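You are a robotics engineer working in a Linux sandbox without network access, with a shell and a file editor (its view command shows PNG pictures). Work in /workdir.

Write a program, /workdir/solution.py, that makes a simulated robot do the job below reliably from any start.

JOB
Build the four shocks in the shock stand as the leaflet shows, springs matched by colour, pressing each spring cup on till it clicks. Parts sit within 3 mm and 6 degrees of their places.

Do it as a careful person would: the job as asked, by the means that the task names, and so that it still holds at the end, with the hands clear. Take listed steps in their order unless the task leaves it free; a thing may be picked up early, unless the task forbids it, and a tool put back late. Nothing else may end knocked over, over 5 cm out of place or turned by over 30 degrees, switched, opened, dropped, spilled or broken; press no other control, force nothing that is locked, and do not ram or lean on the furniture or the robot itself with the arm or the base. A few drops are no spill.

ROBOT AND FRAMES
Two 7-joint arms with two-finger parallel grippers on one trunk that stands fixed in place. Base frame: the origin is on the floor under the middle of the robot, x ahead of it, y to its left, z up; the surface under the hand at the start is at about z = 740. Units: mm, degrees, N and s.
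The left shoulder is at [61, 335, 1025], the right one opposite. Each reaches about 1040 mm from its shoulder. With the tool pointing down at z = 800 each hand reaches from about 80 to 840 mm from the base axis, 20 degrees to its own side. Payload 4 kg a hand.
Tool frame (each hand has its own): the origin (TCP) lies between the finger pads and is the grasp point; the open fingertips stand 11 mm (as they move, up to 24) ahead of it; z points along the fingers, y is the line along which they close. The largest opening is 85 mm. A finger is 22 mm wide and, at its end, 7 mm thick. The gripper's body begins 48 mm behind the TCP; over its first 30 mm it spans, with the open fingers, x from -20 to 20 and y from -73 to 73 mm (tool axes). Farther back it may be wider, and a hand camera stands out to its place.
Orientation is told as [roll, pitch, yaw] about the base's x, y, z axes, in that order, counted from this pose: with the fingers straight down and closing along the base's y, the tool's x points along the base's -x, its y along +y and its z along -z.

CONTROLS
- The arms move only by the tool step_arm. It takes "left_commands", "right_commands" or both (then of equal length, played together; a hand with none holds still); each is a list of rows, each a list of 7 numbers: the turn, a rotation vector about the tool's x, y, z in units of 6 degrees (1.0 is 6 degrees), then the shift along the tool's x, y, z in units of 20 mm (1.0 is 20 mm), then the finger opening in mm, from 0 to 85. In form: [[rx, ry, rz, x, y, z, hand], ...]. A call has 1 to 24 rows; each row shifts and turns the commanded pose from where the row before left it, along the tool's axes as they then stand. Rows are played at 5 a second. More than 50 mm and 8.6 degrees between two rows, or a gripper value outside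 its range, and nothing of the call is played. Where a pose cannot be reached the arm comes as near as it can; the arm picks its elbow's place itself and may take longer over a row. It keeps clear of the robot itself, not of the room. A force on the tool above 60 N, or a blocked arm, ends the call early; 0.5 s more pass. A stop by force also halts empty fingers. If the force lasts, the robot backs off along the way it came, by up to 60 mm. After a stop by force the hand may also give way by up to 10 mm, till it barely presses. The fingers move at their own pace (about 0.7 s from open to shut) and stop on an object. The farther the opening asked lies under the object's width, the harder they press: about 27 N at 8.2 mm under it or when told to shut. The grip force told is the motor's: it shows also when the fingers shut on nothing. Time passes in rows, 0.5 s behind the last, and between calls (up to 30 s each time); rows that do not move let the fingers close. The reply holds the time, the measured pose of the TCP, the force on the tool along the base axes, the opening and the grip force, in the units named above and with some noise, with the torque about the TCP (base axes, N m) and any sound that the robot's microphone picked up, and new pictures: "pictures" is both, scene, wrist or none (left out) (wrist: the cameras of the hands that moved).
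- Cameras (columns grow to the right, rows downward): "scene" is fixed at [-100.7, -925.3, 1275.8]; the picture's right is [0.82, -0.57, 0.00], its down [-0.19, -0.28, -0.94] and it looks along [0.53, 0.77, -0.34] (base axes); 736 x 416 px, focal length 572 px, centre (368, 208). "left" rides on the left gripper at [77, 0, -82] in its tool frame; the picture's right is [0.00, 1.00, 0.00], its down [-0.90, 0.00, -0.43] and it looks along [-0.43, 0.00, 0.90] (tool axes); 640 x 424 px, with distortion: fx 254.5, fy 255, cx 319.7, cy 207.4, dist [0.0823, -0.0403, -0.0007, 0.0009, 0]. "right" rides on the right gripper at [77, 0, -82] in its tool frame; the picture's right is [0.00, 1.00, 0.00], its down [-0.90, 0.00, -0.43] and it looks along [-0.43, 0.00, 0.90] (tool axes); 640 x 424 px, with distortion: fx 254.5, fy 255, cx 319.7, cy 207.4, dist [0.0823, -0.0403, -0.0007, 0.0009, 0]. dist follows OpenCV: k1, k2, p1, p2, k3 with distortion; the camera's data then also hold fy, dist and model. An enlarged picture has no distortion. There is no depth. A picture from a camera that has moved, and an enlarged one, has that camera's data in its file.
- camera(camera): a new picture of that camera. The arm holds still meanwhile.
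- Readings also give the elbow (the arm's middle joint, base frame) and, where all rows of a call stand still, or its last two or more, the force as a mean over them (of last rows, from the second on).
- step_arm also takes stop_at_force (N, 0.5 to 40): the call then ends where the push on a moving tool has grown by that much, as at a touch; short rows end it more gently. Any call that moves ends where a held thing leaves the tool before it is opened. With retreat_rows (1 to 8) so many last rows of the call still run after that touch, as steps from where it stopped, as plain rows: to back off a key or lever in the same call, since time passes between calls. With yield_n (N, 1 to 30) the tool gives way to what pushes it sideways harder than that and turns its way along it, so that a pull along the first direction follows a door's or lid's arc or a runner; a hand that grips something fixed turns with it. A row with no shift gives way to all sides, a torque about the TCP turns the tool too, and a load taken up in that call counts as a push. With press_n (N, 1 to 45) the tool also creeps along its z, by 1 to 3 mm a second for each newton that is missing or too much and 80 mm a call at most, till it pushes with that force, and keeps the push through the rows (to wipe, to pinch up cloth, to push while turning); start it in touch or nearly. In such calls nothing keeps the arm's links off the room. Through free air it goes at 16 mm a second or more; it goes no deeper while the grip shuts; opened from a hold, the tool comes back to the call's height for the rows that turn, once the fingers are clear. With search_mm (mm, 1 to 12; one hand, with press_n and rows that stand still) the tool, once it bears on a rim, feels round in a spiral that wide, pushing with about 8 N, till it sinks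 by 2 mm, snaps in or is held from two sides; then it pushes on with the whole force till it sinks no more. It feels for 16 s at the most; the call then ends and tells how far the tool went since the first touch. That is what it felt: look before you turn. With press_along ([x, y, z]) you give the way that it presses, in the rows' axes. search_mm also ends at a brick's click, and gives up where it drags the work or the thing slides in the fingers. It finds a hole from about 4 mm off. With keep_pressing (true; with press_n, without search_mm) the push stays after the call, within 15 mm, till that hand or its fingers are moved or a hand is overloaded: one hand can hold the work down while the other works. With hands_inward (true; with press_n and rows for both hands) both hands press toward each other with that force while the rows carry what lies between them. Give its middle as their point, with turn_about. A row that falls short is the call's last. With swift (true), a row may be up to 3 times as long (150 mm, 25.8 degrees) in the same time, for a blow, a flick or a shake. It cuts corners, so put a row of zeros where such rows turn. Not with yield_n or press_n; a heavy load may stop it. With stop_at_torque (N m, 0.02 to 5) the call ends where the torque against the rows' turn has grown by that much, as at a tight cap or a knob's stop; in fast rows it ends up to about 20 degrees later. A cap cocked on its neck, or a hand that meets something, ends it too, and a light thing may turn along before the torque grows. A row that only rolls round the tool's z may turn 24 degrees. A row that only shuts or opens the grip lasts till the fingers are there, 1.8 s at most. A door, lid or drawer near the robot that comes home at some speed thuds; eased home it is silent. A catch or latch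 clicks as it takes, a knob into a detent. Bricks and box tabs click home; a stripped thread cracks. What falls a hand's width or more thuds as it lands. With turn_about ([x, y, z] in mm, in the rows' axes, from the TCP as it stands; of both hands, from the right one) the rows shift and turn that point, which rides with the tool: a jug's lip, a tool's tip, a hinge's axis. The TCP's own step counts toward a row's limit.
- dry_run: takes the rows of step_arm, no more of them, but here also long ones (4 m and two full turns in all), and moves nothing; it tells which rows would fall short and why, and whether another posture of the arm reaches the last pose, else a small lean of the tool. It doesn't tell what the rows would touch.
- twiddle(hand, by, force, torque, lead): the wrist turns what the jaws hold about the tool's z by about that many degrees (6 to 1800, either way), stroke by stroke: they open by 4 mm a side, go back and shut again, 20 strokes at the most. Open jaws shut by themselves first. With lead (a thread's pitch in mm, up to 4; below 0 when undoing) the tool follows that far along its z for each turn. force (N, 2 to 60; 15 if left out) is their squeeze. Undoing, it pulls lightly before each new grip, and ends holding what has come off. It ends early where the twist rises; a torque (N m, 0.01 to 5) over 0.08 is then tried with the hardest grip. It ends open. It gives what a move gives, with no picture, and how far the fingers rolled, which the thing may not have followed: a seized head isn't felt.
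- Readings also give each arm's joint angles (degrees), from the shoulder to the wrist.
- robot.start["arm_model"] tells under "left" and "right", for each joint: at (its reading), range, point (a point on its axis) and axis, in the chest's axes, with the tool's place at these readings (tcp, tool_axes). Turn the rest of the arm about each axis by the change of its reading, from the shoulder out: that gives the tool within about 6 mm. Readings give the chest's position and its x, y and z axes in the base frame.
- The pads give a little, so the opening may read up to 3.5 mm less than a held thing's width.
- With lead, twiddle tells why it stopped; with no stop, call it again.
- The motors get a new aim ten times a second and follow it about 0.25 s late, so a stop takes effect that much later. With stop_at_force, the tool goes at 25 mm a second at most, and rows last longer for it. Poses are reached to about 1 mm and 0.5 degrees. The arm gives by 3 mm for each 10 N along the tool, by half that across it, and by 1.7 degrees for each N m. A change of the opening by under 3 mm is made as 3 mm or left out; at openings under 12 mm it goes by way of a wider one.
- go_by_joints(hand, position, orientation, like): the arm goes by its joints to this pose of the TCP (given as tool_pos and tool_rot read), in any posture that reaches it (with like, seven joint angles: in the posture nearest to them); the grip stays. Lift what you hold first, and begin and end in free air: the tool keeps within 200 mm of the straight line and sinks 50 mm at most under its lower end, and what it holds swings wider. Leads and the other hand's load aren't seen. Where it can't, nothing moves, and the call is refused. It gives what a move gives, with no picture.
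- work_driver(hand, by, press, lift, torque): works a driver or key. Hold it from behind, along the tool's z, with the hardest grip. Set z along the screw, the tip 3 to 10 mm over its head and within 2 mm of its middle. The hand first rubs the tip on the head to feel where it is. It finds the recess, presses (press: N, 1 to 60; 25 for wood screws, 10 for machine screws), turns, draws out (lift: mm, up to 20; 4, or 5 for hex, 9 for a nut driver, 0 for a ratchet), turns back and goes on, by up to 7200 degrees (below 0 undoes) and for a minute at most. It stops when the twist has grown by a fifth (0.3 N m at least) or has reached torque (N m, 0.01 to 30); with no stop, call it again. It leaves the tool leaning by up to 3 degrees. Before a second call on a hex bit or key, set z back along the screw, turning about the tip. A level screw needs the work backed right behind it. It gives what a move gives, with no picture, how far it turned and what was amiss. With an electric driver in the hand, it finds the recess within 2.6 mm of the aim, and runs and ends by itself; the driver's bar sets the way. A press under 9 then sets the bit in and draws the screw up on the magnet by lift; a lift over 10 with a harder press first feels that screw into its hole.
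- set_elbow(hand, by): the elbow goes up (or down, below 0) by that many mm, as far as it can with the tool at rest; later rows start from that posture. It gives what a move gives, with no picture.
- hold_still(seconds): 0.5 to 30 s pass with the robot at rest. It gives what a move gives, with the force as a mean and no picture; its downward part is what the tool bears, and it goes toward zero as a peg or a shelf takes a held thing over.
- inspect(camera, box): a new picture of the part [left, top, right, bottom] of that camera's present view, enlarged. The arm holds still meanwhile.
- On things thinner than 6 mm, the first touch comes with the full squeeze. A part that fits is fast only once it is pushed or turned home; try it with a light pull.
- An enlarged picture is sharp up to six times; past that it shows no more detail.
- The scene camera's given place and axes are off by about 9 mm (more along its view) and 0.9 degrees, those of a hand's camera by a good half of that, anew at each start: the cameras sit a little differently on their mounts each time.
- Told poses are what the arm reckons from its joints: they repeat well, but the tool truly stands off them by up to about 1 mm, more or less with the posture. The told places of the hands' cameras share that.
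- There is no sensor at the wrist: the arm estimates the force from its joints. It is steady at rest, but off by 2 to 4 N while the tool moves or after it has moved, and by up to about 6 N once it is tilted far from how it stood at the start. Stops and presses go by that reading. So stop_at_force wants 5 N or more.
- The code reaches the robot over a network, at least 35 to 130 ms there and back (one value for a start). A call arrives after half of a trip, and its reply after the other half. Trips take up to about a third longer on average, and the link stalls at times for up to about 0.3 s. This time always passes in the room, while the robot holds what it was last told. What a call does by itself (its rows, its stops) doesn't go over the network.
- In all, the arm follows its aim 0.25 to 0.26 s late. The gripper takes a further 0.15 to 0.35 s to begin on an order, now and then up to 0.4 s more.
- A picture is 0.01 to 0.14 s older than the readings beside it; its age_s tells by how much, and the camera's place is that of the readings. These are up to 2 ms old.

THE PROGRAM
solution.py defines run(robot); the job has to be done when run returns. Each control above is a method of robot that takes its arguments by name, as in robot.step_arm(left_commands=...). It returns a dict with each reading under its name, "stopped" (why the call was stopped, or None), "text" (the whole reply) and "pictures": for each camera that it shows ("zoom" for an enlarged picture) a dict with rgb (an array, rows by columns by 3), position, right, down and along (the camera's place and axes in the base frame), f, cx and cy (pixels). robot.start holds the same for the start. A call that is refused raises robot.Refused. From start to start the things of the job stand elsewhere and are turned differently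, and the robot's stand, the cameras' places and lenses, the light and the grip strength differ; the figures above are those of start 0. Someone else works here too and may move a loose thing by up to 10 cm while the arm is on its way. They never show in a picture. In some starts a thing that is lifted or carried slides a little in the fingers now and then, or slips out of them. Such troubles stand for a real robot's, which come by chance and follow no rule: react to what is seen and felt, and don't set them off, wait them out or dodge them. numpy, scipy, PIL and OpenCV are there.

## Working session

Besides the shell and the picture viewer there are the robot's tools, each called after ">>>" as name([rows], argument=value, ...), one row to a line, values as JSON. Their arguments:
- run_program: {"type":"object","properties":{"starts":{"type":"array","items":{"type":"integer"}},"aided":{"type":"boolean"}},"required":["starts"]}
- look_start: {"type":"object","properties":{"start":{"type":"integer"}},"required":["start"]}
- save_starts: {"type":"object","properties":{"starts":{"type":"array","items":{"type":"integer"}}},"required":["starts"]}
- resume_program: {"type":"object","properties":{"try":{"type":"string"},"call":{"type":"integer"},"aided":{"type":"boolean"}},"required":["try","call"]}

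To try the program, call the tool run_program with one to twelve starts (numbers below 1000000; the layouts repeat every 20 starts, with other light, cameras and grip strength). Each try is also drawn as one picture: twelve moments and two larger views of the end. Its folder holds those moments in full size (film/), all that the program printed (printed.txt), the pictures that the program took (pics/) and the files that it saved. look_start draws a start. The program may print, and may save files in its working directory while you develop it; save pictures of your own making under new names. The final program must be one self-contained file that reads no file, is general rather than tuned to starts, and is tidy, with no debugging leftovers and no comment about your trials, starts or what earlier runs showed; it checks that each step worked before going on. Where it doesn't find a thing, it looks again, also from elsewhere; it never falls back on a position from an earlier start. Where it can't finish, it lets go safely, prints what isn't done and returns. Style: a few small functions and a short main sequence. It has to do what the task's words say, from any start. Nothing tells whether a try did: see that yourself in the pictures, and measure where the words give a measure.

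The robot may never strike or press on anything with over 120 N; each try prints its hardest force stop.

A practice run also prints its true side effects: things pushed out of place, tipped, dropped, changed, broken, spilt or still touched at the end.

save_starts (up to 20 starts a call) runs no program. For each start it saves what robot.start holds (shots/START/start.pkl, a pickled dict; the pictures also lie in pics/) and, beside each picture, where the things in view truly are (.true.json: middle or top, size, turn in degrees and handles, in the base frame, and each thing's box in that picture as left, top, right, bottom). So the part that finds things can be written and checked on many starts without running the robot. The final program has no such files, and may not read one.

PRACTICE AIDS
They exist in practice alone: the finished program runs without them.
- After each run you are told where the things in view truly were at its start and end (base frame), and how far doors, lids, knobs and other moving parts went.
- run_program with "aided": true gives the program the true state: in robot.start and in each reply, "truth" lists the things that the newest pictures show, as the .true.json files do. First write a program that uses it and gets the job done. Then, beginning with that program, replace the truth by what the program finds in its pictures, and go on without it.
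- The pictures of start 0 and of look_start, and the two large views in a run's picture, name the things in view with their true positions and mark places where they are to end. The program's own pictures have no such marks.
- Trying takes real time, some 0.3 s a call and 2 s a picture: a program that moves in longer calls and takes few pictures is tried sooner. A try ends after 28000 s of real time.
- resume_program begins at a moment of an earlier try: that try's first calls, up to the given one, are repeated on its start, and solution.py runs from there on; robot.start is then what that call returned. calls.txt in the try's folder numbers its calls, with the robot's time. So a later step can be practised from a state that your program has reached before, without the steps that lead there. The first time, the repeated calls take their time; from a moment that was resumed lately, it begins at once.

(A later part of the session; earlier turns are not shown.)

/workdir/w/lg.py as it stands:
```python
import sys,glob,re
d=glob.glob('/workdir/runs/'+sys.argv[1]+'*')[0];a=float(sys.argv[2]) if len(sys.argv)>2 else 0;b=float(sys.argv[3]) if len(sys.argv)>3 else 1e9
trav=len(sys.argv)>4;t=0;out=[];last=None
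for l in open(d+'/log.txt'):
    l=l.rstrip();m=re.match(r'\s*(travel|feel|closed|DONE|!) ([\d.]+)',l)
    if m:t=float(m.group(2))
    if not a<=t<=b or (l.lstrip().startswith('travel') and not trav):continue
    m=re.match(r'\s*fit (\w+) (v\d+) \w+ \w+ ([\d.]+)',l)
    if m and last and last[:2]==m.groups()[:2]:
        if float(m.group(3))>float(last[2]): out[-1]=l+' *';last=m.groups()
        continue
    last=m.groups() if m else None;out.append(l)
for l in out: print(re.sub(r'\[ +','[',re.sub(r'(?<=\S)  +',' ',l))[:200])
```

>>> run_program(starts=[212,213,214,215,216,217,218,219,220,221,222,223])

```text
start 212: the program ran to its end; ended at 952 s after 525 calls; force stops 0; side effects: none; picture: runs/025_start212/film.png
truly, at the start (base frame, mm): shock stand middle [445.0, 127.0, 757.0], turned 170.0 degrees; short shock absorber middle [465.0, 462.0, 764.0], turned 76.0 degrees; long shock absorber middle [463.0, 415.0, 764.0], turned 76.0 degrees; long shock absorber middle [452.0, 370.0, 764.0], turned 76.0 degrees; short shock absorber middle [433.0, 328.0, 764.0], turned 76.0 degrees; long coil spring middle [508.0, 20.0, 752.0], turned -1.0 degrees; short coil spring middle [506.0, -102.0, 773.0], turned -96.0 degrees; short coil spring middle [527.0, -145.0, 773.0], turned -76.0 degrees; long coil spring middle [571.0, -210.0, 752.0], turned 80.0 degrees; spring cup middle [422.0, -19.0, 750.0], turned -177.0 degrees; spring cup middle [446.0, -96.0, 752.0], turned -96.0 degrees; spring cup middle [442.0, -141.0, 752.0], turned -96.0 degrees; spring cup middle [437.0, -187.0, 752.0], turned -96.0 degrees; peg board middle [474.0, -122.0, 751.0], turned -96.0 degrees; notched board middle [459.0, 393.0, 752.0], turned -104.0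 degrees; leaflet middle [698.0, 184.0, 873.0], turned -98.0 degrees
truly, at the end (base frame, mm): shock stand middle [445.0, 127.0, 757.0], turned 170.0 degrees; short shock absorber middle [467.0, 123.0, 806.0], turned -11.0 degrees; long shock absorber middle [423.0, 131.0, 815.0], turned 3.0 degrees; long shock absorber middle [380.0, 140.0, 815.0], turned -9.0 degrees; short shock absorber middle [510.0, 116.0, 806.0], turned -10.0 degrees; long coil spring middle [380.0, 140.0, 820.0], turned 4.0 degrees; short coil spring middle [467.0, 123.0, 811.0], turned -134.0 degrees; short coil spring middle [510.0, 116.0, 811.0], turned -22.0 degrees; long coil spring middle [423.0, 131.0, 820.0], turned -175.0 degrees; spring cup middle [380.0, 140.0, 860.0], turned -169.0 degrees; spring cup middle [510.0, 116.0, 842.0], turned -113.0 degrees; spring cup middle [467.0, 123.0, 842.0], turned 161.0 degrees; spring cup middle [423.0, 131.0, 860.0], turned -19.0 degrees; notched board middle [459.0, 393.0, 752.0], turned -104.0 degrees; sensor plug middle [585.0, 635.0, 746.0], turned 90.0 degrees; peg board middle [474.0, -122.0, 751.0], turned -96.0 degrees

start 213: the program ran to its end; ended at 911 s after 524 calls; force stops 0; side effects: none; picture: runs/025_start213/film.png
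truly, at the start (base frame, mm): shock stand middle [426.0, -2.0, 757.0], turned 55.0 degrees; short shock absorber middle [490.0, 381.0, 764.0], turned 88.0 degrees; long shock absorber middle [497.0, 334.0, 764.0], turned 88.0 degrees; long shock absorber middle [495.0, 289.0, 764.0], turned 88.0 degrees; short shock absorber middle [484.0, 243.0, 764.0], turned 88.0 degrees; long coil spring middle [500.0, -151.0, 782.0], turned -90.0 degrees; short coil spring middle [500.0, -197.0, 773.0], turned -90.0 degrees; short coil spring middle [500.0, -243.0, 773.0], turned -90.0 degrees; long coil spring middle [574.0, -282.0, 752.0], turned -89.0 degrees; spring cup middle [398.0, -180.0, 748.0], turned -156.0 degrees; spring cup middle [440.0, -197.0, 752.0], turned -90.0 degrees; spring cup middle [456.0, -245.0, 752.0], turned 4.0 degrees; spring cup middle [440.0, -289.0, 752.0], turned -90.0 degrees; leaflet middle [706.0, 43.0, 873.0], turned -91.0 degrees; notched board middle [497.0, 311.0, 752.0], turned -92.0 degrees; peg board middle [470.0, -220.0, 751.0], turned -90.0 degrees
truly, at the end (base frame, mm): shock stand middle [426.0, -2.0, 757.0], turned 55.0 degrees; short shock absorber middle [389.0, -55.0, 806.0], turned 55.0 degrees; long shock absorber middle [439.0, 16.0, 815.0], turned 55.0 degrees; long shock absorber middle [464.0, 52.0, 815.0], turned 58.0 degrees; short shock absorber middle [414.0, -19.0, 806.0], turned 56.0 degrees; long coil spring middle [463.0, 52.0, 820.0], turned -69.0 degrees; short coil spring middle [389.0, -56.0, 811.0], turned -89.0 degrees; short coil spring middle [413.0, -20.0, 811.0], turned -64.0 degrees; long coil spring middle [440.0, 16.0, 820.0], turned -21.0 degrees; spring cup middle [414.0, -19.0,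 842.0], turned -90.0 degrees; spring cup middle [389.0, -55.0, 842.0], turned 1.0 degrees; spring cup middle [464.0, 52.0, 860.0], turned 86.0 degrees; spring cup middle [439.0, 16.0, 860.0], turned -80.0 degrees; notched board middle [497.0, 311.0, 752.0], turned -92.0 degrees; peg board middle [471.0, -228.0, 751.0], turned -90.0 degrees; sensor plug middle [584.0, 535.0, 746.0], turned 90.0 degrees

start 214: the program ran to its end; ended at 886 s after 513 calls; force stops 0; side effects: none; picture: runs/025_start214/film.png
truly, at the start (base frame, mm): shock stand middle [579.0, -65.0, 757.0], turned -38.0 degrees; short shock absorber middle [556.0, 248.0, 764.0], turned 74.0 degrees; long shock absorber middle [552.0, 202.0, 764.0], turned 74.0 degrees; long shock absorber middle [539.0, 157.0, 764.0], turned 74.0 degrees; short shock absorber middle [518.0, 116.0, 764.0], turned 74.0 degrees; long coil spring middle [603.0, -220.0, 782.0], turned 146.0 degrees; short coil spring middle [585.0, -271.0, 773.0], turned -2.0 degrees; short coil spring middle [577.0, -319.0, 773.0], turned -142.0 degrees; long coil spring middle [607.0, -394.0, 782.0], turned 115.0 degrees; spring cup middle [540.0, -239.0, 752.0], turned -96.0 degrees; spring cup middle [508.0, -279.0, 752.0], turned 169.0 degrees; spring cup middle [531.0, -331.0, 752.0], turned -96.0 degrees; spring cup middle [527.0, -376.0, 752.0], turned -96.0 degrees; peg board middle [563.0, -311.0, 751.0], turned -96.0 degrees; notched board middle [546.0, 179.0, 752.0], turned -106.0 degrees; leaflet middle [829.0, -35.0, 873.0], turned -101.0 degrees
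truly, at the end (base frame, mm): shock stand middle [579.0, -65.0, 757.0], turned -38.0 degrees; short shock absorber middle [527.0, -24.0, 806.0], turned -38.0 degrees; long shock absorber middle [597.0, -78.0, 815.0], turned -37.0 degrees; long shock absorber middle [631.0, -106.0, 815.0], turned -38.0 degrees; short shock absorber middle [562.0, -52.0, 806.0], turned -36.0 degrees; long coil spring middle [632.0, -106.0, 820.0], turned 98.0 degrees; short coil spring middle [561.0, -53.0, 811.0], turned 76.0 degrees; short coil spring middle [527.0, -24.0, 811.0], turned -82.0 degrees; long coil spring middle [597.0, -78.0, 820.0], turned -157.0 degrees; spring cup middle [597.0, -78.0, 860.0], turned -31.0 degrees; spring cup middle [562.0, -52.0, 842.0], turned -133.0 degrees; spring cup middle [527.0, -24.0, 842.0], turned -41.0 degrees; spring cup middle [631.0, -106.0, 860.0], turned -165.0 degrees; peg board middle [565.0, -309.0, 751.0], turned -95.0 degrees; sensor plug middle [684.0, 435.0, 746.0], turned 90.0 degrees; notched board middle [546.0, 178.0, 752.0], turned -106.0 degrees

start 215: the program ran to its end; ended at 896 s after 533 calls; force stops 0; side effects: none; picture: runs/025_start215/film.png
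truly, at the start (base frame, mm): shock stand middle [537.0, 133.0, 757.0], turned -82.0 degrees; short shock absorber middle [505.0, 460.0, 764.0], turned 84.0 degrees; long shock absorber middle [509.0, 413.0, 764.0], turned 84.0 degrees; long shock absorber middle [505.0, 367.0, 764.0], turned 84.0 degrees; short shock absorber middle [491.0, 323.0, 764.0], turned 84.0 degrees; long coil spring middle [660.0, -29.0, 752.0], turned 169.0 degrees; short coil spring middle [562.0, -125.0, 773.0], turned -95.0 degrees; short coil spring middle [558.0, -170.0, 773.0], turned -95.0 degrees; long coil spring middle [554.0, -216.0, 782.0], turned -95.0 degrees; spring cup middle [391.0, -47.0, 746.0], turned 96.0 degrees; spring cup middle [521.0, -110.0, 752.0], turned 92.0 degrees; spring cup middle [473.0, -148.0, 752.0], turned 127.0 degrees; spring cup middle [494.0, -211.0, 752.0], turned -95.0 degrees; peg board middle [530.0, -145.0, 751.0], turned -95.0 degrees; notched board middle [508.0, 390.0, 752.0], turned -96.0 degrees; leaflet middle [760.0, 207.0, 873.0], turned -86.0 degrees
truly, at the end (base frame, mm): shock stand middle [537.0, 133.0, 757.0], turned -82.0 degrees; short shock absorber middle [528.0, 198.0, 806.0], turned 98.0 degrees; long shock absorber middle [546.0, 67.0, 815.0], turned -77.0 degrees; long shock absorber middle [540.0, 112.0, 815.0], turned 99.0 degrees; short shock absorber middle [534.0, 155.0, 806.0], turned 98.0 degrees; long coil spring middle [545.0, 66.0, 820.0], turned -137.0 degrees; short coil spring middle [528.0, 199.0, 811.0], turned -72.0 degrees; short coil spring middle [534.0, 155.0, 811.0], turned -90.0 degrees; long coil spring middle [540.0, 112.0, 820.0], turned -67.0 degrees; spring cup middle [528.0, 198.0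, 842.0], turned 92.0 degrees; spring cup middle [540.0, 112.0, 860.0], turned 173.0 degrees; spring cup middle [534.0, 155.0, 842.0], turned 99.0 degrees; spring cup middle [546.0, 67.0, 860.0], turned -90.0 degrees; notched board middle [508.0, 390.0, 752.0], turned -96.0 degrees; peg board middle [530.0, -145.0, 751.0], turned -95.0 degrees; sensor plug middle [634.0, 635.0, 746.0], turned 90.0 degrees

start 216: the program ran to its end; ended at 882 s after 518 calls; force stops 0; side effects: none; picture: runs/025_start216/film.png
truly, at the start (base frame, mm): shock stand middle [510.0, 78.0, 757.0], turned -18.0 degrees; short shock absorber middle [502.0, 405.0, 764.0], turned 116.0 degrees; long shock absorber middle [530.0, 368.0, 764.0], turned 116.0 degrees; long shock absorber middle [550.0, 326.0, 764.0], turned 116.0 degrees; short shock absorber middle [561.0, 281.0, 764.0], turned 116.0 degrees; long coil spring middle [624.0, -92.0, 752.0], turned 91.0 degrees; short coil spring middle [550.0, -147.0, 773.0], turned -90.0 degrees; short coil spring middle [550.0, -193.0, 773.0], turned -90.0 degrees; long coil spring middle [550.0, -239.0, 782.0], turned -90.0 degrees; spring cup middle [534.0, -80.0, 752.0], turned -13.0 degrees; spring cup middle [459.0, -114.0, 752.0], turned 74.0 degrees; spring cup middle [492.0, -167.0, 752.0], turned -75.0 degrees; spring cup middle [490.0, -239.0, 752.0], turned -90.0 degrees; notched board middle [541.0, 347.0, 752.0], turned -64.0 degrees; peg board middle [520.0, -170.0, 751.0], turned -90.0 degrees; leaflet middle [770.0, 110.0, 873.0], turned -92.0 degrees
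truly, at the end (base frame, mm): shock stand middle [510.0, 78.0, 757.0], turned -18.0 degrees; short shock absorber middle [490.0, 85.0, 806.0], turned -24.0 degrees; long shock absorber middle [531.0, 71.0, 815.0], turned -23.0 degrees; long shock absorber middle [573.0, 57.0, 815.0], turned 159.0 degrees; short shock absorber middle [448.0, 100.0, 806.0], turned -19.0 degrees; long coil spring middle [573.0, 57.0, 820.0], turned 151.0 degrees; short coil spring middle [448.0, 100.0, 811.0], turned -12.0 degrees; short coil spring middle [490.0, 86.0, 811.0], turned -30.0 degrees; long coil spring middle [530.0, 71.0, 820.0], turned -123.0 degrees; spring cup middle [531.0, 71.0, 860.0], turned 17.0 degrees; spring cup middle [490.0, 85.0, 842.0], turned 144.0 degrees; spring cup middle [573.0, 57.0, 860.0], turned -127.0 degrees; spring cup middle [448.0, 100.0, 842.0], turned -39.0 degrees; notched board middle [540.0, 348.0, 752.0], turned -65.0 degrees; peg board middle [520.0, -170.0, 751.0], turned -90.0 degrees; sensor plug middle [634.0, 585.0, 746.0], turned 90.0 degrees

start 217: the program ran to its end; ended at 946 s after 524 calls; force stops 0; side effects: none; picture: runs/025_start217/film.png
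truly, at the start (base frame, mm): shock stand middle [458.0, 95.0, 757.0], turned -103.0 degrees; short shock absorber middle [399.0, 412.0, 764.0], turned 77.0 degrees; long shock absorber middle [397.0, 366.0, 764.0], turned 77.0 degrees; long shock absorber middle [387.0, 321.0, 764.0], turned 77.0 degrees; short shock absorber middle [368.0, 278.0, 764.0], turned 77.0 degrees; long coil spring middle [481.0, -72.0, 782.0], turned -175.0 degrees; short coil spring middle [468.0, -138.0, 773.0], turned -109.0 degrees; short coil spring middle [453.0, -182.0, 773.0], turned -109.0 degrees; long coil spring middle [436.0, -292.0, 752.0], turned -19.0 degrees; spring cup middle [427.0, -75.0, 752.0], turned -109.0 degrees; spring cup middle [412.0, -119.0, 752.0], turned -109.0 degrees; spring cup middle [414.0, -166.0, 752.0], turned 116.0 degrees; spring cup middle [382.0, -206.0, 752.0], turned -109.0 degrees; peg board middle [432.0, -150.0, 751.0], turned -109.0 degrees; leaflet middle [670.0, 131.0, 873.0], turned -84.0 degrees; notched board middle [393.0, 343.0, 752.0], turned -103.0 degrees
truly, at the end (base frame, mm): shock stand middle [458.0, 95.0, 757.0], turned -103.0 degrees; short shock absorber middle [473.0, 160.0, 806.0], turned 77.0 degrees; long shock absorber middle [452.0, 73.0, 815.0], turned -100.0 degrees; long shock absorber middle [442.0, 30.0, 815.0], turned -101.0 degrees; short shock absorber middle [463.0, 117.0, 806.0], turned 78.0 degrees; long coil spring middle [442.0, 31.0, 820.0], turned -159.0 degrees; short coil spring middle [463.0, 117.0, 811.0], turned -90.0 degrees; short coil spring middle [474.0, 160.0, 811.0], turned -84.0 degrees; long coil spring middle [452.0, 72.0, 820.0], turned -57.0 degrees; spring cup middle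 [463.0, 117.0, 842.0], turned -141.0 degrees; spring cup middle [473.0, 160.0, 842.0], turned -140.0 degrees; spring cup middle [452.0, 73.0, 860.0], turned -176.0 degrees; spring cup middle [442.0, 30.0, 860.0], turned -83.0 degrees; notched board middle [393.0, 342.0, 752.0], turned -103.0 degrees; sensor plug middle [534.0, 585.0, 746.0], turned 90.0 degrees; sensor plug middle [534.0, 627.0, 746.0], turned 90.0 degrees

start 218: the program ran to its end; ended at 976 s after 560 calls; force stops 0; side effects: none; picture: runs/025_start218/film.png
truly, at the start (base frame, mm): shock stand middle [525.0, 16.0, 757.0], turned 149.0 degrees; short shock absorber middle [522.0, 311.0, 764.0], turned 86.0 degrees; long shock absorber middle [527.0, 264.0, 764.0], turned 86.0 degrees; long shock absorber middle [524.0, 219.0, 764.0], turned 86.0 degrees; short shock absorber middle [512.0, 173.0, 764.0], turned 86.0 degrees; long coil spring middle [556.0, -180.0, 782.0], turned 62.0 degrees; short coil spring middle [550.0, -247.0, 773.0], turned -90.0 degrees; short coil spring middle [572.0, -300.0, 773.0], turned 139.0 degrees; long coil spring middle [543.0, -425.0, 752.0], turned 180.0 degrees; spring cup middle [490.0, -201.0, 752.0], turned -90.0 degrees; spring cup middle [490.0, -247.0, 752.0], turned -90.0 degrees; spring cup middle [490.0, -293.0, 752.0], turned -90.0 degrees; spring cup middle [490.0, -339.0, 752.0], turned -90.0 degrees; peg board middle [520.0, -270.0, 751.0], turned -90.0 degrees; notched board middle [527.0, 241.0, 752.0], turned -94.0 degrees; leaflet middle [773.0, 4.0, 873.0], turned -98.0 degrees
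truly, at the end (base frame, mm): shock stand middle [525.0, 16.0, 757.0], turned 149.0 degrees; short shock absorber middle [582.0, -18.0, 806.0], turned -29.0 degrees; long shock absorber middle [469.0, 50.0, 815.0], turned -22.0 degrees; long shock absorber middle [507.0, 27.0, 815.0], turned -31.0 degrees; short shock absorber middle [544.0, 5.0, 806.0], turned -31.0 degrees; long coil spring middle [470.0, 49.0, 820.0], turned -51.0 degrees; short coil spring middle [582.0, -19.0, 811.0], turned -25.0 degrees; short coil spring middle [544.0, 5.0, 811.0], turned -132.0 degrees; long coil spring middle [508.0, 27.0, 820.0], turned 153.0 degrees; spring cup middle [469.0, 50.0, 860.0], turned -39.0 degrees; spring cup middle [582.0, -18.0, 842.0], turned -40.0 degrees; spring cup middle [544.0, 5.0, 842.0], turned -25.0 degrees; spring cup middle [507.0, 27.0, 860.0], turned -44.0 degrees; peg board middle [520.0, -270.0, 751.0], turned -90.0 degrees; notched board middle [527.0, 241.0, 752.0], turned -94.0 degrees; sensor plug middle [634.0, 485.0, 746.0], turned 90.0 degrees
640 Trying again: the part left the fingers.

start 219: the program ran to its end; ended at 860 s after 512 calls; force stops 0; side effects: none; picture: runs/025_start219/film.png
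truly, at the start (base frame, mm): shock stand middle [456.0, 47.0, 757.0], turned -41.0 degrees; short shock absorber middle [458.0, 355.0, 764.0], turned 77.0 degrees; long shock absorber middle [456.0, 308.0, 764.0], turned 77.0 degrees; long shock absorber middle [445.0, 263.0, 764.0], turned 77.0 degrees; short shock absorber middle [426.0, 220.0, 764.0], turned 77.0 degrees; long coil spring middle [530.0, -81.0, 752.0], turned -14.0 degrees; short coil spring middle [500.0, -199.0, 773.0], turned -93.0 degrees; short coil spring middle [498.0, -245.0, 773.0], turned -93.0 degrees; long coil spring middle [519.0, -292.0, 782.0], turned 45.0 degrees; spring cup middle [442.0, -150.0, 752.0], turned -93.0 degrees; spring cup middle [440.0, -196.0, 752.0], turned -93.0 degrees; spring cup middle [438.0, -242.0, 752.0], turned -93.0 degrees; spring cup middle [436.0, -288.0, 752.0], turned -93.0 degrees; peg board middle [469.0, -221.0, 751.0], turned -93.0 degrees; notched board middle [451.0, 285.0, 752.0], turned -103.0 degrees; leaflet middle [719.0, 15.0, 873.0], turned -84.0 degrees
truly, at the end (base frame, mm): shock stand middle [456.0, 47.0, 757.0], turned -41.0 degrees; short shock absorber middle [439.0, 62.0, 806.0], turned -41.0 degrees; long shock absorber middle [473.0, 32.0, 815.0], turned -50.0 degrees; long shock absorber middle [506.0, 3.0, 815.0], turned -43.0 degrees; short shock absorber middle [406.0, 91.0, 806.0], turned -58.0 degrees; long coil spring middle [473.0, 31.0, 820.0], turned 72.0 degrees; short coil spring middle [439.0, 62.0, 811.0], turned -28.0 degrees; short coil spring middle [406.0, 91.0, 811.0], turned -68.0 degrees; long coil spring middle [506.0, 3.0, 820.0], turned 121.0 degrees; spring cup middle [506.0, 3.0, 860.0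], turned -38.0 degrees; spring cup middle [406.0, 91.0, 842.0], turned -35.0 degrees; spring cup middle [439.0, 62.0, 842.0], turned -39.0 degrees; spring cup middle [473.0, 32.0, 860.0], turned -50.0 degrees; notched board middle [451.0, 285.0, 752.0], turned -103.0 degrees; peg board middle [469.0, -220.0, 751.0], turned -92.0 degrees; sensor plug middle [584.0, 535.0, 746.0], turned 90.0 degrees

start 220: the program ran to its end; ended at 835 s after 500 calls; force stops 0; side effects: none; picture: runs/025_start220/film.png
truly, at the start (base frame, mm): shock stand middle [528.0, -6.0, 757.0], turned -146.0 degrees; short shock absorber middle [543.0, 375.0, 764.0], turned 94.0 degrees; long shock absorber middle [555.0, 329.0, 764.0], turned 94.0 degrees; long shock absorber middle [558.0, 283.0, 764.0], turned 94.0 degrees; short shock absorber middle [552.0, 237.0, 764.0], turned 94.0 degrees; long coil spring middle [553.0, -121.0, 782.0], turned -78.0 degrees; short coil spring middle [567.0, -175.0, 773.0], turned -106.0 degrees; short coil spring middle [546.0, -233.0, 773.0], turned -88.0 degrees; long coil spring middle [547.0, -279.0, 782.0], turned -88.0 degrees; spring cup middle [483.0, -143.0, 752.0], turned -88.0 degrees; spring cup middle [485.0, -189.0, 752.0], turned -88.0 degrees; spring cup middle [459.0, -229.0, 752.0], turned -176.0 degrees; spring cup middle [487.0, -281.0, 752.0], turned -88.0 degrees; peg board middle [515.0, -211.0, 751.0], turned -88.0 degrees; notched board middle [558.0, 306.0, 752.0], turned -86.0 degrees; leaflet middle [769.0, 60.0, 873.0], turned -89.0 degrees
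truly, at the end (base frame, mm): shock stand middle [528.0, -6.0, 757.0], turned -146.0 degrees; short shock absorber middle [583.0, 32.0, 806.0], turned 36.0 degrees; long shock absorber middle [474.0, -42.0, 815.0], turned 37.0 degrees; long shock absorber middle [511.0, -18.0, 815.0], turned 35.0 degrees; short shock absorber middle [547.0, 7.0, 806.0], turned 34.0 degrees; long coil spring middle [474.0, -42.0, 820.0], turned -62.0 degrees; short coil spring middle [584.0, 32.0, 811.0], turned -104.0 degrees; short coil spring middle [547.0, 7.0, 811.0], turned -96.0 degrees; long coil spring middle [511.0, -18.0, 820.0], turned -59.0 degrees; spring cup middle [511.0, -18.0, 860.0], turned -81.0 degrees; spring cup middle [583.0, 32.0, 842.0], turned -82.0 degrees; spring cup middle [547.0, 7.0, 842.0], turned 141.0 degrees; spring cup middle [474.0, -42.0, 860.0], turned -98.0 degrees; notched board middle [558.0, 306.0, 752.0], turned -86.0 degrees; peg board middle [515.0, -211.0, 751.0], turned -88.0 degrees; sensor plug middle [634.0, 535.0, 746.0], turned 90.0 degrees

start 221: the program ran to its end; ended at 865 s after 512 calls; force stops 0; side effects: none; picture: runs/025_start221/film.png
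truly, at the start (base frame, mm): shock stand middle [501.0, 20.0, 757.0], turned 45.0 degrees; short shock absorber middle [532.0, 362.0, 764.0], turned 102.0 degrees; long shock absorber middle [551.0, 319.0, 764.0], turned 102.0 degrees; long shock absorber middle [560.0, 274.0, 764.0], turned 102.0 degrees; short shock absorber middle [561.0, 227.0, 764.0], turned 102.0 degrees; long coil spring middle [550.0, -151.0, 782.0], turned -90.0 degrees; short coil spring middle [550.0, -197.0, 773.0], turned -90.0 degrees; short coil spring middle [550.0, -243.0, 773.0], turned -90.0 degrees; long coil spring middle [570.0, -359.0, 752.0], turned -1.0 degrees; spring cup middle [468.0, -128.0, 752.0], turned -139.0 degrees; spring cup middle [490.0, -197.0, 752.0], turned -90.0 degrees; spring cup middle [490.0, -243.0, 752.0], turned -90.0 degrees; spring cup middle [490.0, -289.0, 752.0], turned -90.0 degrees; peg board middle [520.0, -220.0, 751.0], turned -90.0 degrees; notched board middle [556.0, 297.0, 752.0], turned -78.0 degrees; leaflet middle [779.0, 55.0, 873.0], turned -89.0 degrees
truly, at the end (base frame, mm): shock stand middle [501.0, 20.0, 757.0], turned 45.0 degrees; short shock absorber middle [486.0, 6.0, 806.0], turned 42.0 degrees; long shock absorber middle [517.0, 36.0, 815.0], turned 41.0 degrees; long shock absorber middle [548.0, 67.0, 815.0], turned 41.0 degrees; short shock absorber middle [455.0, -26.0, 806.0], turned 44.0 degrees; long coil spring middle [548.0, 67.0, 820.0], turned -77.0 degrees; short coil spring middle [455.0, -25.0, 811.0], turned -91.0 degrees; short coil spring middle [486.0, 6.0, 811.0], turned -63.0 degrees; long coil spring middle [517.0, 36.0, 820.0], turned -60.0 degrees; spring cup middle [517.0, 36.0,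 860.0], turned -81.0 degrees; spring cup middle [548.0, 67.0, 860.0], turned -35.0 degrees; spring cup middle [455.0, -26.0, 842.0], turned -82.0 degrees; spring cup middle [486.0, 6.0, 842.0], turned -94.0 degrees; notched board middle [556.0, 297.0, 752.0], turned -78.0 degrees; peg board middle [520.0, -220.0, 751.0], turned -90.0 degrees; sensor plug middle [634.0, 535.0, 746.0], turned 90.0 degrees

start 222: the program ran to its end; ended at 2914 s after 993 calls; force stops 0; side effects: none; picture: runs/025_start222/film.png
truly, at the start (base frame, mm): shock stand middle [493.0, 53.0, 757.0], turned -101.0 degrees; short shock absorber middle [522.0, 406.0, 764.0], turned 80.0 degrees; long shock absorber middle [523.0, 359.0, 764.0], turned 80.0 degrees; long shock absorber middle [515.0, 313.0, 764.0], turned 80.0 degrees; short shock absorber middle [498.0, 270.0, 764.0], turned 80.0 degrees; long coil spring middle [571.0, -103.0, 782.0], turned 70.0 degrees; short coil spring middle [550.0, -147.0, 773.0], turned -90.0 degrees; short coil spring middle [550.0, -193.0, 773.0], turned -90.0 degrees; long coil spring middle [550.0, -239.0, 782.0], turned -90.0 degrees; spring cup middle [490.0, -101.0, 752.0], turned -90.0 degrees; spring cup middle [490.0, -147.0, 752.0], turned -90.0 degrees; spring cup middle [490.0, -193.0, 752.0], turned -90.0 degrees; spring cup middle [490.0, -239.0, 752.0], turned -90.0 degrees; peg board middle [520.0, -170.0, 751.0], turned -90.0 degrees; notched board middle [520.0, 336.0, 752.0], turned -100.0 degrees; leaflet middle [778.0, 112.0, 873.0], turned -82.0 degrees
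truly, at the end (base frame, mm): shock stand middle [493.0, 53.0, 757.0], turned -101.0 degrees; short shock absorber middle [498.0, 74.0, 806.0], turned -102.0 degrees; long shock absorber middle [480.0, -12.0, 815.0], turned -117.0 degrees; long shock absorber middle [489.0, 31.0, 815.0], turned -96.0 degrees; short shock absorber middle [506.0, 118.0, 806.0], turned -101.0 degrees; long coil spring middle [481.0, -12.0, 820.0], turned 83.0 degrees; short coil spring middle [506.0, 117.0, 811.0], turned -62.0 degrees; short coil spring middle [498.0, 74.0, 811.0], turned -88.0 degrees; long coil spring middle [489.0, 30.0, 820.0], turned -60.0 degrees; spring cup middle [506.0, 118.0, 842.0], turned -138.0 degrees; spring cup middle [480.0, -12.0, 860.0], turned -79.0 degrees; spring cup middle [489.0, 31.0, 860.0], turned -19.0 degrees; spring cup middle [498.0, 74.0, 842.0], turned -91.0 degrees; notched board middle [520.0, 336.0, 752.0], turned -100.0 degrees; peg board middle [520.0, -171.0, 751.0], turned -90.0 degrees; sensor plug middle [634.0, 585.0, 746.0], turned 90.0 degrees
312 Trying again: the part left the fingers.
940 Trying again: the part left the fingers.
990 Trying again: the fingers met something beside the cup.
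1152 Trying again: the fingers met something beside the cup.
1211 Trying again: the fingers met something beside the cup.
1268 Trying again: the fingers met something beside the cup.
1327 Trying again: the fingers met something beside the cup.
1852 Trying again: the fingers met something beside the cup.
2375 Trying again: the fingers met something beside the cup.

start 223: the program ran to its end; ended at 645 s after 277 calls; force stops 0; side effects: shock on the floor; picture: runs/025_start223/film.png
truly, at the start (base frame, mm): shock stand middle [534.0, -8.0, 757.0], turned -58.0 degrees; short shock absorber middle [547.0, 322.0, 764.0], turned 87.0 degrees; long shock absorber middle [554.0, 276.0, 764.0], turned 87.0 degrees; long shock absorber middle [552.0, 230.0, 764.0], turned 87.0 degrees; short shock absorber middle [541.0, 184.0, 764.0], turned 87.0 degrees; long coil spring middle [565.0, -199.0, 782.0], turned -100.0 degrees; short coil spring middle [557.0, -244.0, 773.0], turned -100.0 degrees; short coil spring middle [549.0, -290.0, 773.0], turned -100.0 degrees; long coil spring middle [614.0, -346.0, 752.0], turned 83.0 degrees; spring cup middle [479.0, -167.0, 752.0], turned 23.0 degrees; spring cup middle [498.0, -234.0, 752.0], turned -100.0 degrees; spring cup middle [490.0, -280.0, 752.0], turned -100.0 degrees; spring cup middle [482.0, -325.0, 752.0], turned -100.0 degrees; peg board middle [524.0, -262.0, 751.0], turned -100.0 degrees; notched board middle [554.0, 253.0, 752.0], turned -93.0 degrees; leaflet middle [768.0, 29.0, 873.0], turned -90.0 degrees
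truly, at the end (base frame, mm): shock stand middle [534.0, -8.0, 757.0], turned -58.0 degrees; short shock absorber middle [357.0, -152.0, 10.0], turned -72.0 degrees; long shock absorber middle [554.0, 276.0, 764.0], turned 88.0 degrees; long shock absorber middle [552.0, 230.0, 764.0], turned 88.0 degrees; short shock absorber middle [499.0, 48.0, 806.0], turned -58.0 degrees; long coil spring middle [565.0, -199.0, 782.0], turned -100.0 degrees; short coil spring middle [557.0, -244.0, 773.0], turned -100.0 degrees; short coil spring middle [549.0, -290.0, 773.0], turned -100.0 degrees; long coil spring middle [614.0, -346.0, 752.0], turned 83.0 degrees; spring cup middle [479.0, -167.0, 752.0], turned 23.0 degrees; spring cup middle [498.0, -234.0, 752.0], turned -100.0 degrees; spring cup middle [490.0, -280.0, 752.0], turned -100.0 degrees; spring cup middle [482.0, -325.0, 752.0], turned -100.0 degrees; peg board middle [524.0, -262.0, 751.0], turned -100.0 degrees; notched board middle [554.0, 253.0, 752.0], turned -93.0 degrees; sensor plug middle [634.0, 485.0, 746.0], turned 90.0 degrees
152 Trying again: the part left the fingers.
630 Not done, as no blue shock was found. Still to be put in: blue shock, orange shock, orange shock, blue spring, blue spring, orange spring, orange spring, dark cup, dark cup, dark cup, dark cup.
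```

```bash
cd /workdir; ls; ls w; wc -l w/p*.py; python3 w/lg.py 025_start223 100 200 1 | head -120
```

```text
pics
runs
shots
solution.py
start0
w
a.png
b.png
ba0.py
c2.py
c3.py
catch.py
clean.py
collect.py
crops.py
cupcls.py
cupdraw.py
cupfit.py
cupset.pkl
cupset.py
dev.py
ed.py
exp.py
exp2.py
exp_lib.py
feas.py
fix3.pkl
helix.py
hometest.py
last.sh
lg.py
lv.py
m_left0.png
m_left1.png
m_right0.png
m_right1.png
m_scene0.png
m_scene1.png
mk.sh
mont.py
mounts.pkl
old
ortho.py
p1.bak
p1.py
p2.bak
p2.py
p3.bak
p3.py
p4.bak
p4.py
plan.py
plan.txt
press.py
presstest.py
presstest2.py
pt.sh
pt2.sh
surset.pkl
surset.py
surtest.py
sv.py
t1.py
t10.py
t11.py
t12.py
t13.py
t14.py
t2.py
t3.py
t4.py
t5.py
t6.py
t7.py
t8.py
t9.py
tv.py
unroll.py
vis0.py
  101 w/p1.py
  364 w/p2.py
  162 w/p3.py
  524 w/p4.py
   42 w/plan.py
   27 w/press.py
   16 w/presstest.py
   20 w/presstest2.py
 1256 total
        travel 109.1 left [539.1 322.6 916.3] w178 D518 lean0 q [10 30 14 92 -8 59 10]
    feel 113.2 left goal [539.1 322.6 827.4] off [0. 0.1 -0.2] F 1.5
    fit pick v18 shock blue 0.88 at [546.9 321.9 762.1] ax [100 -5 1] moved [-1.1 -0.2 -0.4] 0.5
    feel 115.8 left goal [537.9 322.3 812. ] off [-0.3 -0. -0.6] F 1.3
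    feel 118.1 left goal [537.9 322.3 777. ] off [1.1 0.3 0.5] F 1.1
  closed 120.4 left 19.4 F 1.9 grip 35.9
  handover shock blue 0.88 at [430. 0. 965.] ax [0 -71 71] heldax [0. 0. -100.] cpu 0.1
        travel 127.0 left [429.9 17.7 969.6] w130 D414 lean44 q [-10 26 -32 112 -48 39 109]
    fit measure_held v19 shock blue 0.92 at [431. 0.1 965.4] ax [-1 -71 70] moved [-0.3 -0. -0.5] 0.7
        travel 131.9 right [430.1 -92.4 1056. ] w122 D446 lean45 q [-45 28 -68 106 -23 50 88]
    feel 135.1 right goal [430.6 -42.4 1007. ] off [-0.4 -0.4 0.6] F 1.5
  closed 137.4 right 8.7 F 0.8 grip 35.4
        travel 142.7 left [400. 420. 1040.] w75 D477 lean0 q [-27 8 -13 100 2 73 103]
        travel 145.8 right [497.7 47.3 1014.9] w188 D656 lean0 q [34 40 -15 55 10 86 -14]
    fit renew_stand v20 stand both 0.94 at [533. -9.3 757. ] ax [0 0 100] moved [0.2 -0.6 0. ] 0.0
    fit measure_held v21 shock blue 0.93 at [498.6 47. 956. ] ax [1 0 100] moved [0.4 0.5 -0.3] 0.3
     ! 152.5 right [497.9 46.4 965. ] F 0.5 w 0.0 stopped in row 11 (right hand): the held thing left the tool; the commanded pose is now the measured one thud
Trying again: the part left the fingers.
    fit is_seated v22 shock blue 0.23 at [496.9 45.4 806.1] ax [-2 -2 100] moved [-1.1 -1.3 0.1] 1.8
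     ! 156.6 right [497.8 46.7 916.3] F -0.4 w 0.0 thud, thud
        travel 156.6 right [498. 46.7 916.3] w96 D616 lean0 q [24 47 -35 67 26 73 67]
    fit renew_stand v23 stand both 0.96 at [532.7 -8.5 757. ] ax [0 0 100] moved [-0.2 0.8 0. ] 0.0
    fit is_seated v24 shock blue 0.32 at [497.9 46.9 806.1] ax [0 -1 100] moved [0.1 -0.6 0.1] 0.6
        travel 162.6 right [497.8 47.5 916.3] w216 D616 lean0 q [38 42 -6 68 4 70 -39]
    fit renew_stand v25 stand both 0.96 at [532.9 -8.9 757. ] ax [0 0 100] moved [0.1 -0.4 0. ] 0.0
    fit is_seated v26 shock blue 0.15 at [499.3 45.9 805.9] ax [2 -2 100] moved [1.3 -1.2 -0.1] 1.9
        travel 168.0 right [400. -420. 1040.] w75 D480 lean0 q [-69 17 -69 99 16 75 87]
        travel 171.1 left [427.9 81.5 963. ] w124 D510 lean0 q [17 25 -25 93 12 64 45]
        travel 174.1 left [537.9 81.5 963. ] w118 D594 lean0 q [15 37 -23 73 14 73 52]
  scan [497.9 46.4 755. ] 85 v27 cpu 16.1
      shock blue 0.72 at [541.7 183.7 763.6] ax [100 -3 0]
      spring orange 0.42 at [567.3 -90.9 755.3] ax [-20 -98 0]
        travel 193.3 left [471.7 225.7 916.3] w104 D470 lean0 q [-3 26 -24 101 12 55 64]
        travel 196.4 left [581.7 225.7 916.3] w101 D569 lean0 q [-1 38 -22 79 15 65 68]
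  scan [541.7 183.7 755. ] 85 v29 cpu 10.2
      shock blue 0.68 at [542. 184.2 762.6] ax [100 -5 0]
      shock orange 0.73 at [553.2 229.6 762.8] ax [100 -4 0]
      cup dark 0.46 at [598.7 275. 752.2] ax [-95 -32 0]
  pick left shock blue 0.68 at [542. 184.2 762.6] ax [100 -5 0] heldax [100. 0. 0.] yaw 177 cpu 0.1
```

```bash
cd /workdir; cat w/p1.py w/p3.py
```

```text
"""Builds four shocks in the shock stand: shocks into their sockets, springs on, cups pressed home.

The hand cameras are calibrated on the stand, and every part is found by fitting its model to pictures.
A part is put in from above; one that lies is picked up by one hand and taken by its top by the other.
Lengths are in mm, angles in degrees.
"""
from dataclasses import dataclass, replace
from functools import lru_cache
from itertools import product

import cv2
import numpy as np
from scipy.ndimage import gaussian_filter1d
from scipy.spatial.transform import Rotation

X, Y, UP = np.eye(3)
HAND_DOWN = np.diag([-1.0, 1.0, -1.0])
TABLE = 740.0
SAFE = TABLE + 152.0        # whatever travels stays above this height, clear of the built shocks
HOVER = SAFE + 10.0         # the height of a part's lower end when it is lined up with its seat
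MEETING = np.array([430.0, 0.0, 965.0])
WRIST = 309.5               # from the TCP back to the wrist's centre
REACH = 716.0               # from the shoulder to the wrist's centre, a little short of full stretch
QUARTER = np.array([[0.0, -1.0], [1.0, 0.0]])
CELL = 2.0                  # the grid on which things are searched for

SOCKETS = (("blue", -66), ("blue", -22), ("orange", 22), ("orange", 66))
LENGTH = {("shock", "blue"): 108, ("shock", "orange"): 126, ("spring", "blue"): 54, ("spring", "orange"): 72,
          ("cup", "dark"): 13, ("stand", "both"): 34}

# Width between the pads and where the fingertips come to, in the part's axes; heights under 0 count from its top.
TOP_GRIP = {"shock": (9.0, (0, 0, -19)), "spring": (24.2, (0, 0, -24)), "cup": (25.7, (0, 0, 1.5))}
PASSING_GRIPS = {"shock": [(19.1, (9.5, 0, 45)), (19.1, (9.5, 0, 56)), (25.0, (9.5, 0, 28)), (22.5, (9.5, 0, 12))],
                 "spring": [(24.2, (9, 0, 14))], "cup": [(25.7, (0, 0, 10))]}
FROM_SIDE = np.array([[0.0, 0.0, 1.0], [0.0, -1.0, 0.0], [1.0, 0.0, 0.0]])
LEANS = (0, -8, 8, -16, 16, -24, 24)

# How far a fit may shift a thing along x, y and z and turn it about them.
LOOSE = np.array([5, 5, 3, 8, 8, 8])
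RESTING = np.array([4, 4, 0.7, 3, 3, 4])
FLAT = np.array([10, 10, 0, 0, 0, 6])
HELD = np.array([2, 2, 2, 4, 4, 4])
SEATED = np.array([0.4, 0.4, 1, 2, 2, 0])
UNCALIBRATED = np.array([10, 10, 10, 1, 1, 6])
MOUNT = np.array([4, 4, 6, 0.6, 0.6, 0.6])
FOUND = 0.5                 # the share of a thing's outline that a picture has to show


class Failure(Exception):
    """The job cannot be finished."""


class Trouble(Failure):
    """A step did not go as planned, and may be tried again."""


# ---------------------------------------------------------------- geometry

def unit(v):
    return v / np.maximum(np.linalg.norm(v, axis=-1, keepdims=True), 1e-9)


def turn(rotvec):
    return Rotation.from_rotvec(rotvec, degrees=True).as_matrix()


def turn_of(matrix):
    return Rotation.from_matrix(matrix).as_rotvec(degrees=True)


def angle(a, b):
    return np.degrees(np.arccos(np.clip(unit(a) @ unit(b), -1, 1)))


def swing(a, b):
    """The shortest turn that takes direction a to direction b."""
    return unit(np.cross(a, b)) * angle(a, b)


def bearing(v):
    return np.degrees(np.arctan2(v[1], v[0]))


def hand_down(yaw):
    return turn(UP * yaw) @ HAND_DOWN


def tilt_and_yaw(rot):
    tilt = swing(-UP, rot[:, 2])
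    return tilt, bearing(-turn(-tilt) @ rot[:, 0])


def fingertip(opening):
    """How far the fingertips stand ahead of the TCP."""
    return np.sqrt(57.5 ** 2 - (opening / 2 - 5.5) ** 2) - 33.0


def corners(boxes):
    """The eight corners of each box, given by its middle and half sizes."""
    return boxes[:, None, 0] + boxes[:, None, 1] * np.array(list(product((-1, 1), repeat=3)))


# ---------------------------------------------------------------- arms

class Arm:
    """One arm with its gripper and camera."""

    def __init__(self, robot, side):
        self.robot, self.side, self.sign = robot, side, 1 if side == "left" else -1
        start = robot.start
        self.shoulder = np.add(start["chest position"], start["arm_model"][side]["point"][1])
        self.clicked = False
        self.read(start)
        self.lens = start["pictures"][side]
        self.eye = self.rot.T @ (self.lens["position"] - self.pos), self.rot.T @ camera_axes(self.lens)
        self.white = white_of(self.lens["rgb"])
        self.mount = np.zeros(6)
        self.opening = 40.0
        self.held = None    # the part in the fingers, in tool axes

    def read(self, reply):
        self.pos = np.array(reply[self.side + "_tool_pos"], float)
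        self.rot = Rotation.from_euler("xyz", reply[self.side + "_tool_rot"], degrees=True).as_matrix() @ HAND_DOWN
        self.width = reply[self.side + "_grip_width"]
        self.joints = reply[self.side + "_joint angles"]
        self.clicked |= "snap" in reply["text"]
        return reply

    def boxes(self, opening):
        """The hand as boxes in tool axes: two fingers, two linkages, the body and the camera."""
        tip, half = fingertip(opening), opening / 2
        sides = [[(0, s * (half + 6), tip - 19), (11, 6, 19)] for s in (-1, 1)]
        sides += [[(0, s * (half / 2 + 28), tip - 66), (18, 22, 28)] for s in (-1, 1)]
        camera = self.eye[0] - 12 * self.eye[1][:, 2]
        return np.array(sides + [[(0, 0, -200), (42, 46, 135)], [camera, (25, 23, 22)]], float)

    def stretch(self, pos, rot):
        return np.linalg.norm(pos - WRIST * rot[:, 2] - self.shoulder)

    def winding(self, pos, rot):
        """The hand's turn from having its camera toward the shoulder; the wrist can't pass 0 or 360."""
        return self.sign * (tilt_and_yaw(rot)[1] - bearing(pos - self.shoulder)) % 360

    def reaches(self, pos, rot):
        return self.stretch(pos, rot) < REACH and 30 < self.winding(pos, rot) < 330

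    def yaw_to(self, pos, rot):
        """The turn about the vertical that leads to a pose without winding the wrist past its stop."""
        now = self.winding(self.pos, self.rot)
        now += 360 * round((180 - self.joints[6] - now) / 360)
        around = bearing(pos - self.shoulder) - bearing(self.pos - self.shoulder)
        return self.sign * (self.winding(pos, rot) - now) + around

    def play(self, poses, **stops):
        """Passes through the poses, one to a row, and returns the last reply."""
        rows, last = [], (self.pos, self.rot)
        for pos, rot in poses:
            step = np.r_[turn_of(last[1].T @ rot) / 6, last[1].T @ (pos - last[0]) / 20, self.opening]
            rows.append(step.tolist())
            last = pos, rot
        for first in range(0, len(rows), 24):
            try:
                reply = self.read(self.robot.step_arm(**{self.side + "_commands": rows[first:first + 24]}, **stops))
            except self.robot.Refused as refusal:
                raise Trouble(f"a move was refused: {refusal}") from refusal
            if self.held and self.width < 4:
                self.held = None
                raise Trouble("the part left the fingers")
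            if reply["stopped"]:
                break
        return reply

    def line(self, pos, rot=None, step=30.0, **stops):
        """A straight move with at most a small turn."""
        twist = np.zeros(3) if rot is None else turn_of(rot @ self.rot.T)
        count = int(max(np.linalg.norm(pos - self.pos) / step, np.linalg.norm(twist) / 6)) + 1
        shares = np.arange(1, count + 1) / count
        return self.play([(self.pos + s * (pos - self.pos), turn(s * twist) @ self.rot) for s in shares], **stops)

    def is_at(self, pos, rot):
        return np.linalg.norm(pos - self.pos) < 5 and np.linalg.norm(turn_of(rot @ self.rot.T)) < 3

    def travel(self, pos, rot):
        """A move through free air with any turn."""
        (tilt, yaw), new_tilt = tilt_and_yaw(self.rot), tilt_and_yaw(rot)[0]
        spin, lean = self.yaw_to(pos, rot), new_tilt - tilt
        count = int(max(np.linalg.norm(pos - self.pos) / 42, (np.linalg.norm(lean) + abs(spin)) / 8.4)) + 1
        self.play([(self.pos + s * (pos - self.pos), turn(tilt + s * lean) @ hand_down(yaw + s * spin))
                   for s in np.arange(1, count + 1) / count])
        if not self.is_at(pos, rot):
            self.change_posture(pos, rot)
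        if not self.is_at(pos, rot):
            raise Trouble(f"the {self.side} arm fell short")

    def change_posture(self, pos, rot):
        """Goes to the pose by the joints, with the elbow up and the wrist unwound."""
        posture = [-self.sign * bearing(pos - self.shoulder), 35, 0, 85, 0, 60, 180 - self.winding(pos, rot)]
        angles = Rotation.from_matrix(rot @ HAND_DOWN).as_euler("xyz", degrees=True)
        try:
            self.read(self.robot.go_by_joints(hand=self.side, position=pos.tolist(), orientation=angles.tolist(),
                                              like=[float(q) for q in posture]))
        except self.robot.Refused as refusal:
            print(f"The {self.side} arm keeps its posture: {refusal}")

    def above(self, pos, rot, held=None):
        """The place over a pose at which the hand and what it holds are clear of everything on the table."""
        points = np.vstack([*corners(self.boxes(20)), *([held.cloud()] if held else [])])
        return self.drawn_in(np.r_[pos[:2], max(pos[2], SAFE - (points @ rot[2]).min())], rot)

    def rise(self):
        """Goes straight up till it is free to travel."""
        top = self.above(self.pos, self.rot, self.held)
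        if top[2] > self.pos[2] + 2:
            self.line(self.pos + min(top[2] - self.pos[2], 50) * UP, step=15)
            self.line(top)

    def park(self):
        """Gets out of the other arm's way and clear of the work."""
        pos, rot = np.array([400, 420 * self.sign, 1040.0]), hand_down(90 * self.sign)
        if not self.is_at(pos, rot):
            self.rise()
            self.travel(pos, rot)
            if self.joints[1] < 0:
                self.change_posture(pos, rot)

    def feel_to(self, pos, rot=None, force=8.0, step=4.0):
        """A slow move that ends at a touch. Returns how far it stopped short, and the reply."""
        reply = self.line(pos, rot, step, stop_at_force=force)
        return np.linalg.norm(pos - self.pos), reply

    def set_fingers(self, opening):
        self.opening = float(opening)
        self.play([(self.pos, self.rot)] * 2)

    def let_go(self):
        self.held = None
        self.set_fingers(self.width + 14)

    def holding(self):
        """The held part in the base frame."""
        return self.held.carried(self.pos, self.rot)

    def drawn_in(self, pos, rot):
        """The nearest place at the same height that is in reach."""
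        while self.stretch(pos, rot) > REACH:
            pos = pos + 5 * unit((self.shoulder - pos) * [1, 1, 0])
        return pos

    def look(self, points, margin=0.0):
        """An enlarged picture that covers the points, as far as the camera sees them."""
        self.read(self.robot.hold_still(seconds=0.5))
        lens, points = self.lens, np.vstack([points + margin * side for side in (X, -X, Y, -Y, UP, -UP)])
        local = ((points - self.pos) @ self.rot - self.eye[0]) @ self.eye[1]
        pixels = lens["f"] * local[:, :2] / np.maximum(local[:, 2:], 1.0) + [lens["cx"], lens["cy"]]
        size = np.array(lens["rgb"].shape[1::-1])
        low, high = np.clip(pixels.min(0), 0, size), np.clip(pixels.max(0), 0, size)
        half = size * max(((high - low) / size).max(), 1 / 6) / 2
        middle = np.clip((low + high) / 2, half, size - half)
        box = [int(round(v)) for v in (*(middle - half), *(middle + half))]
        picture = self.robot.inspect(camera=self.side, box=box)["pictures"]["zoom"]
        fingers = corners(self.boxes(self.width)[:4]) @ self.rot.T + self.pos
        return View(picture, self.pos + self.rot @ self.eye[0], self.white, self.mount, fingers)
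```

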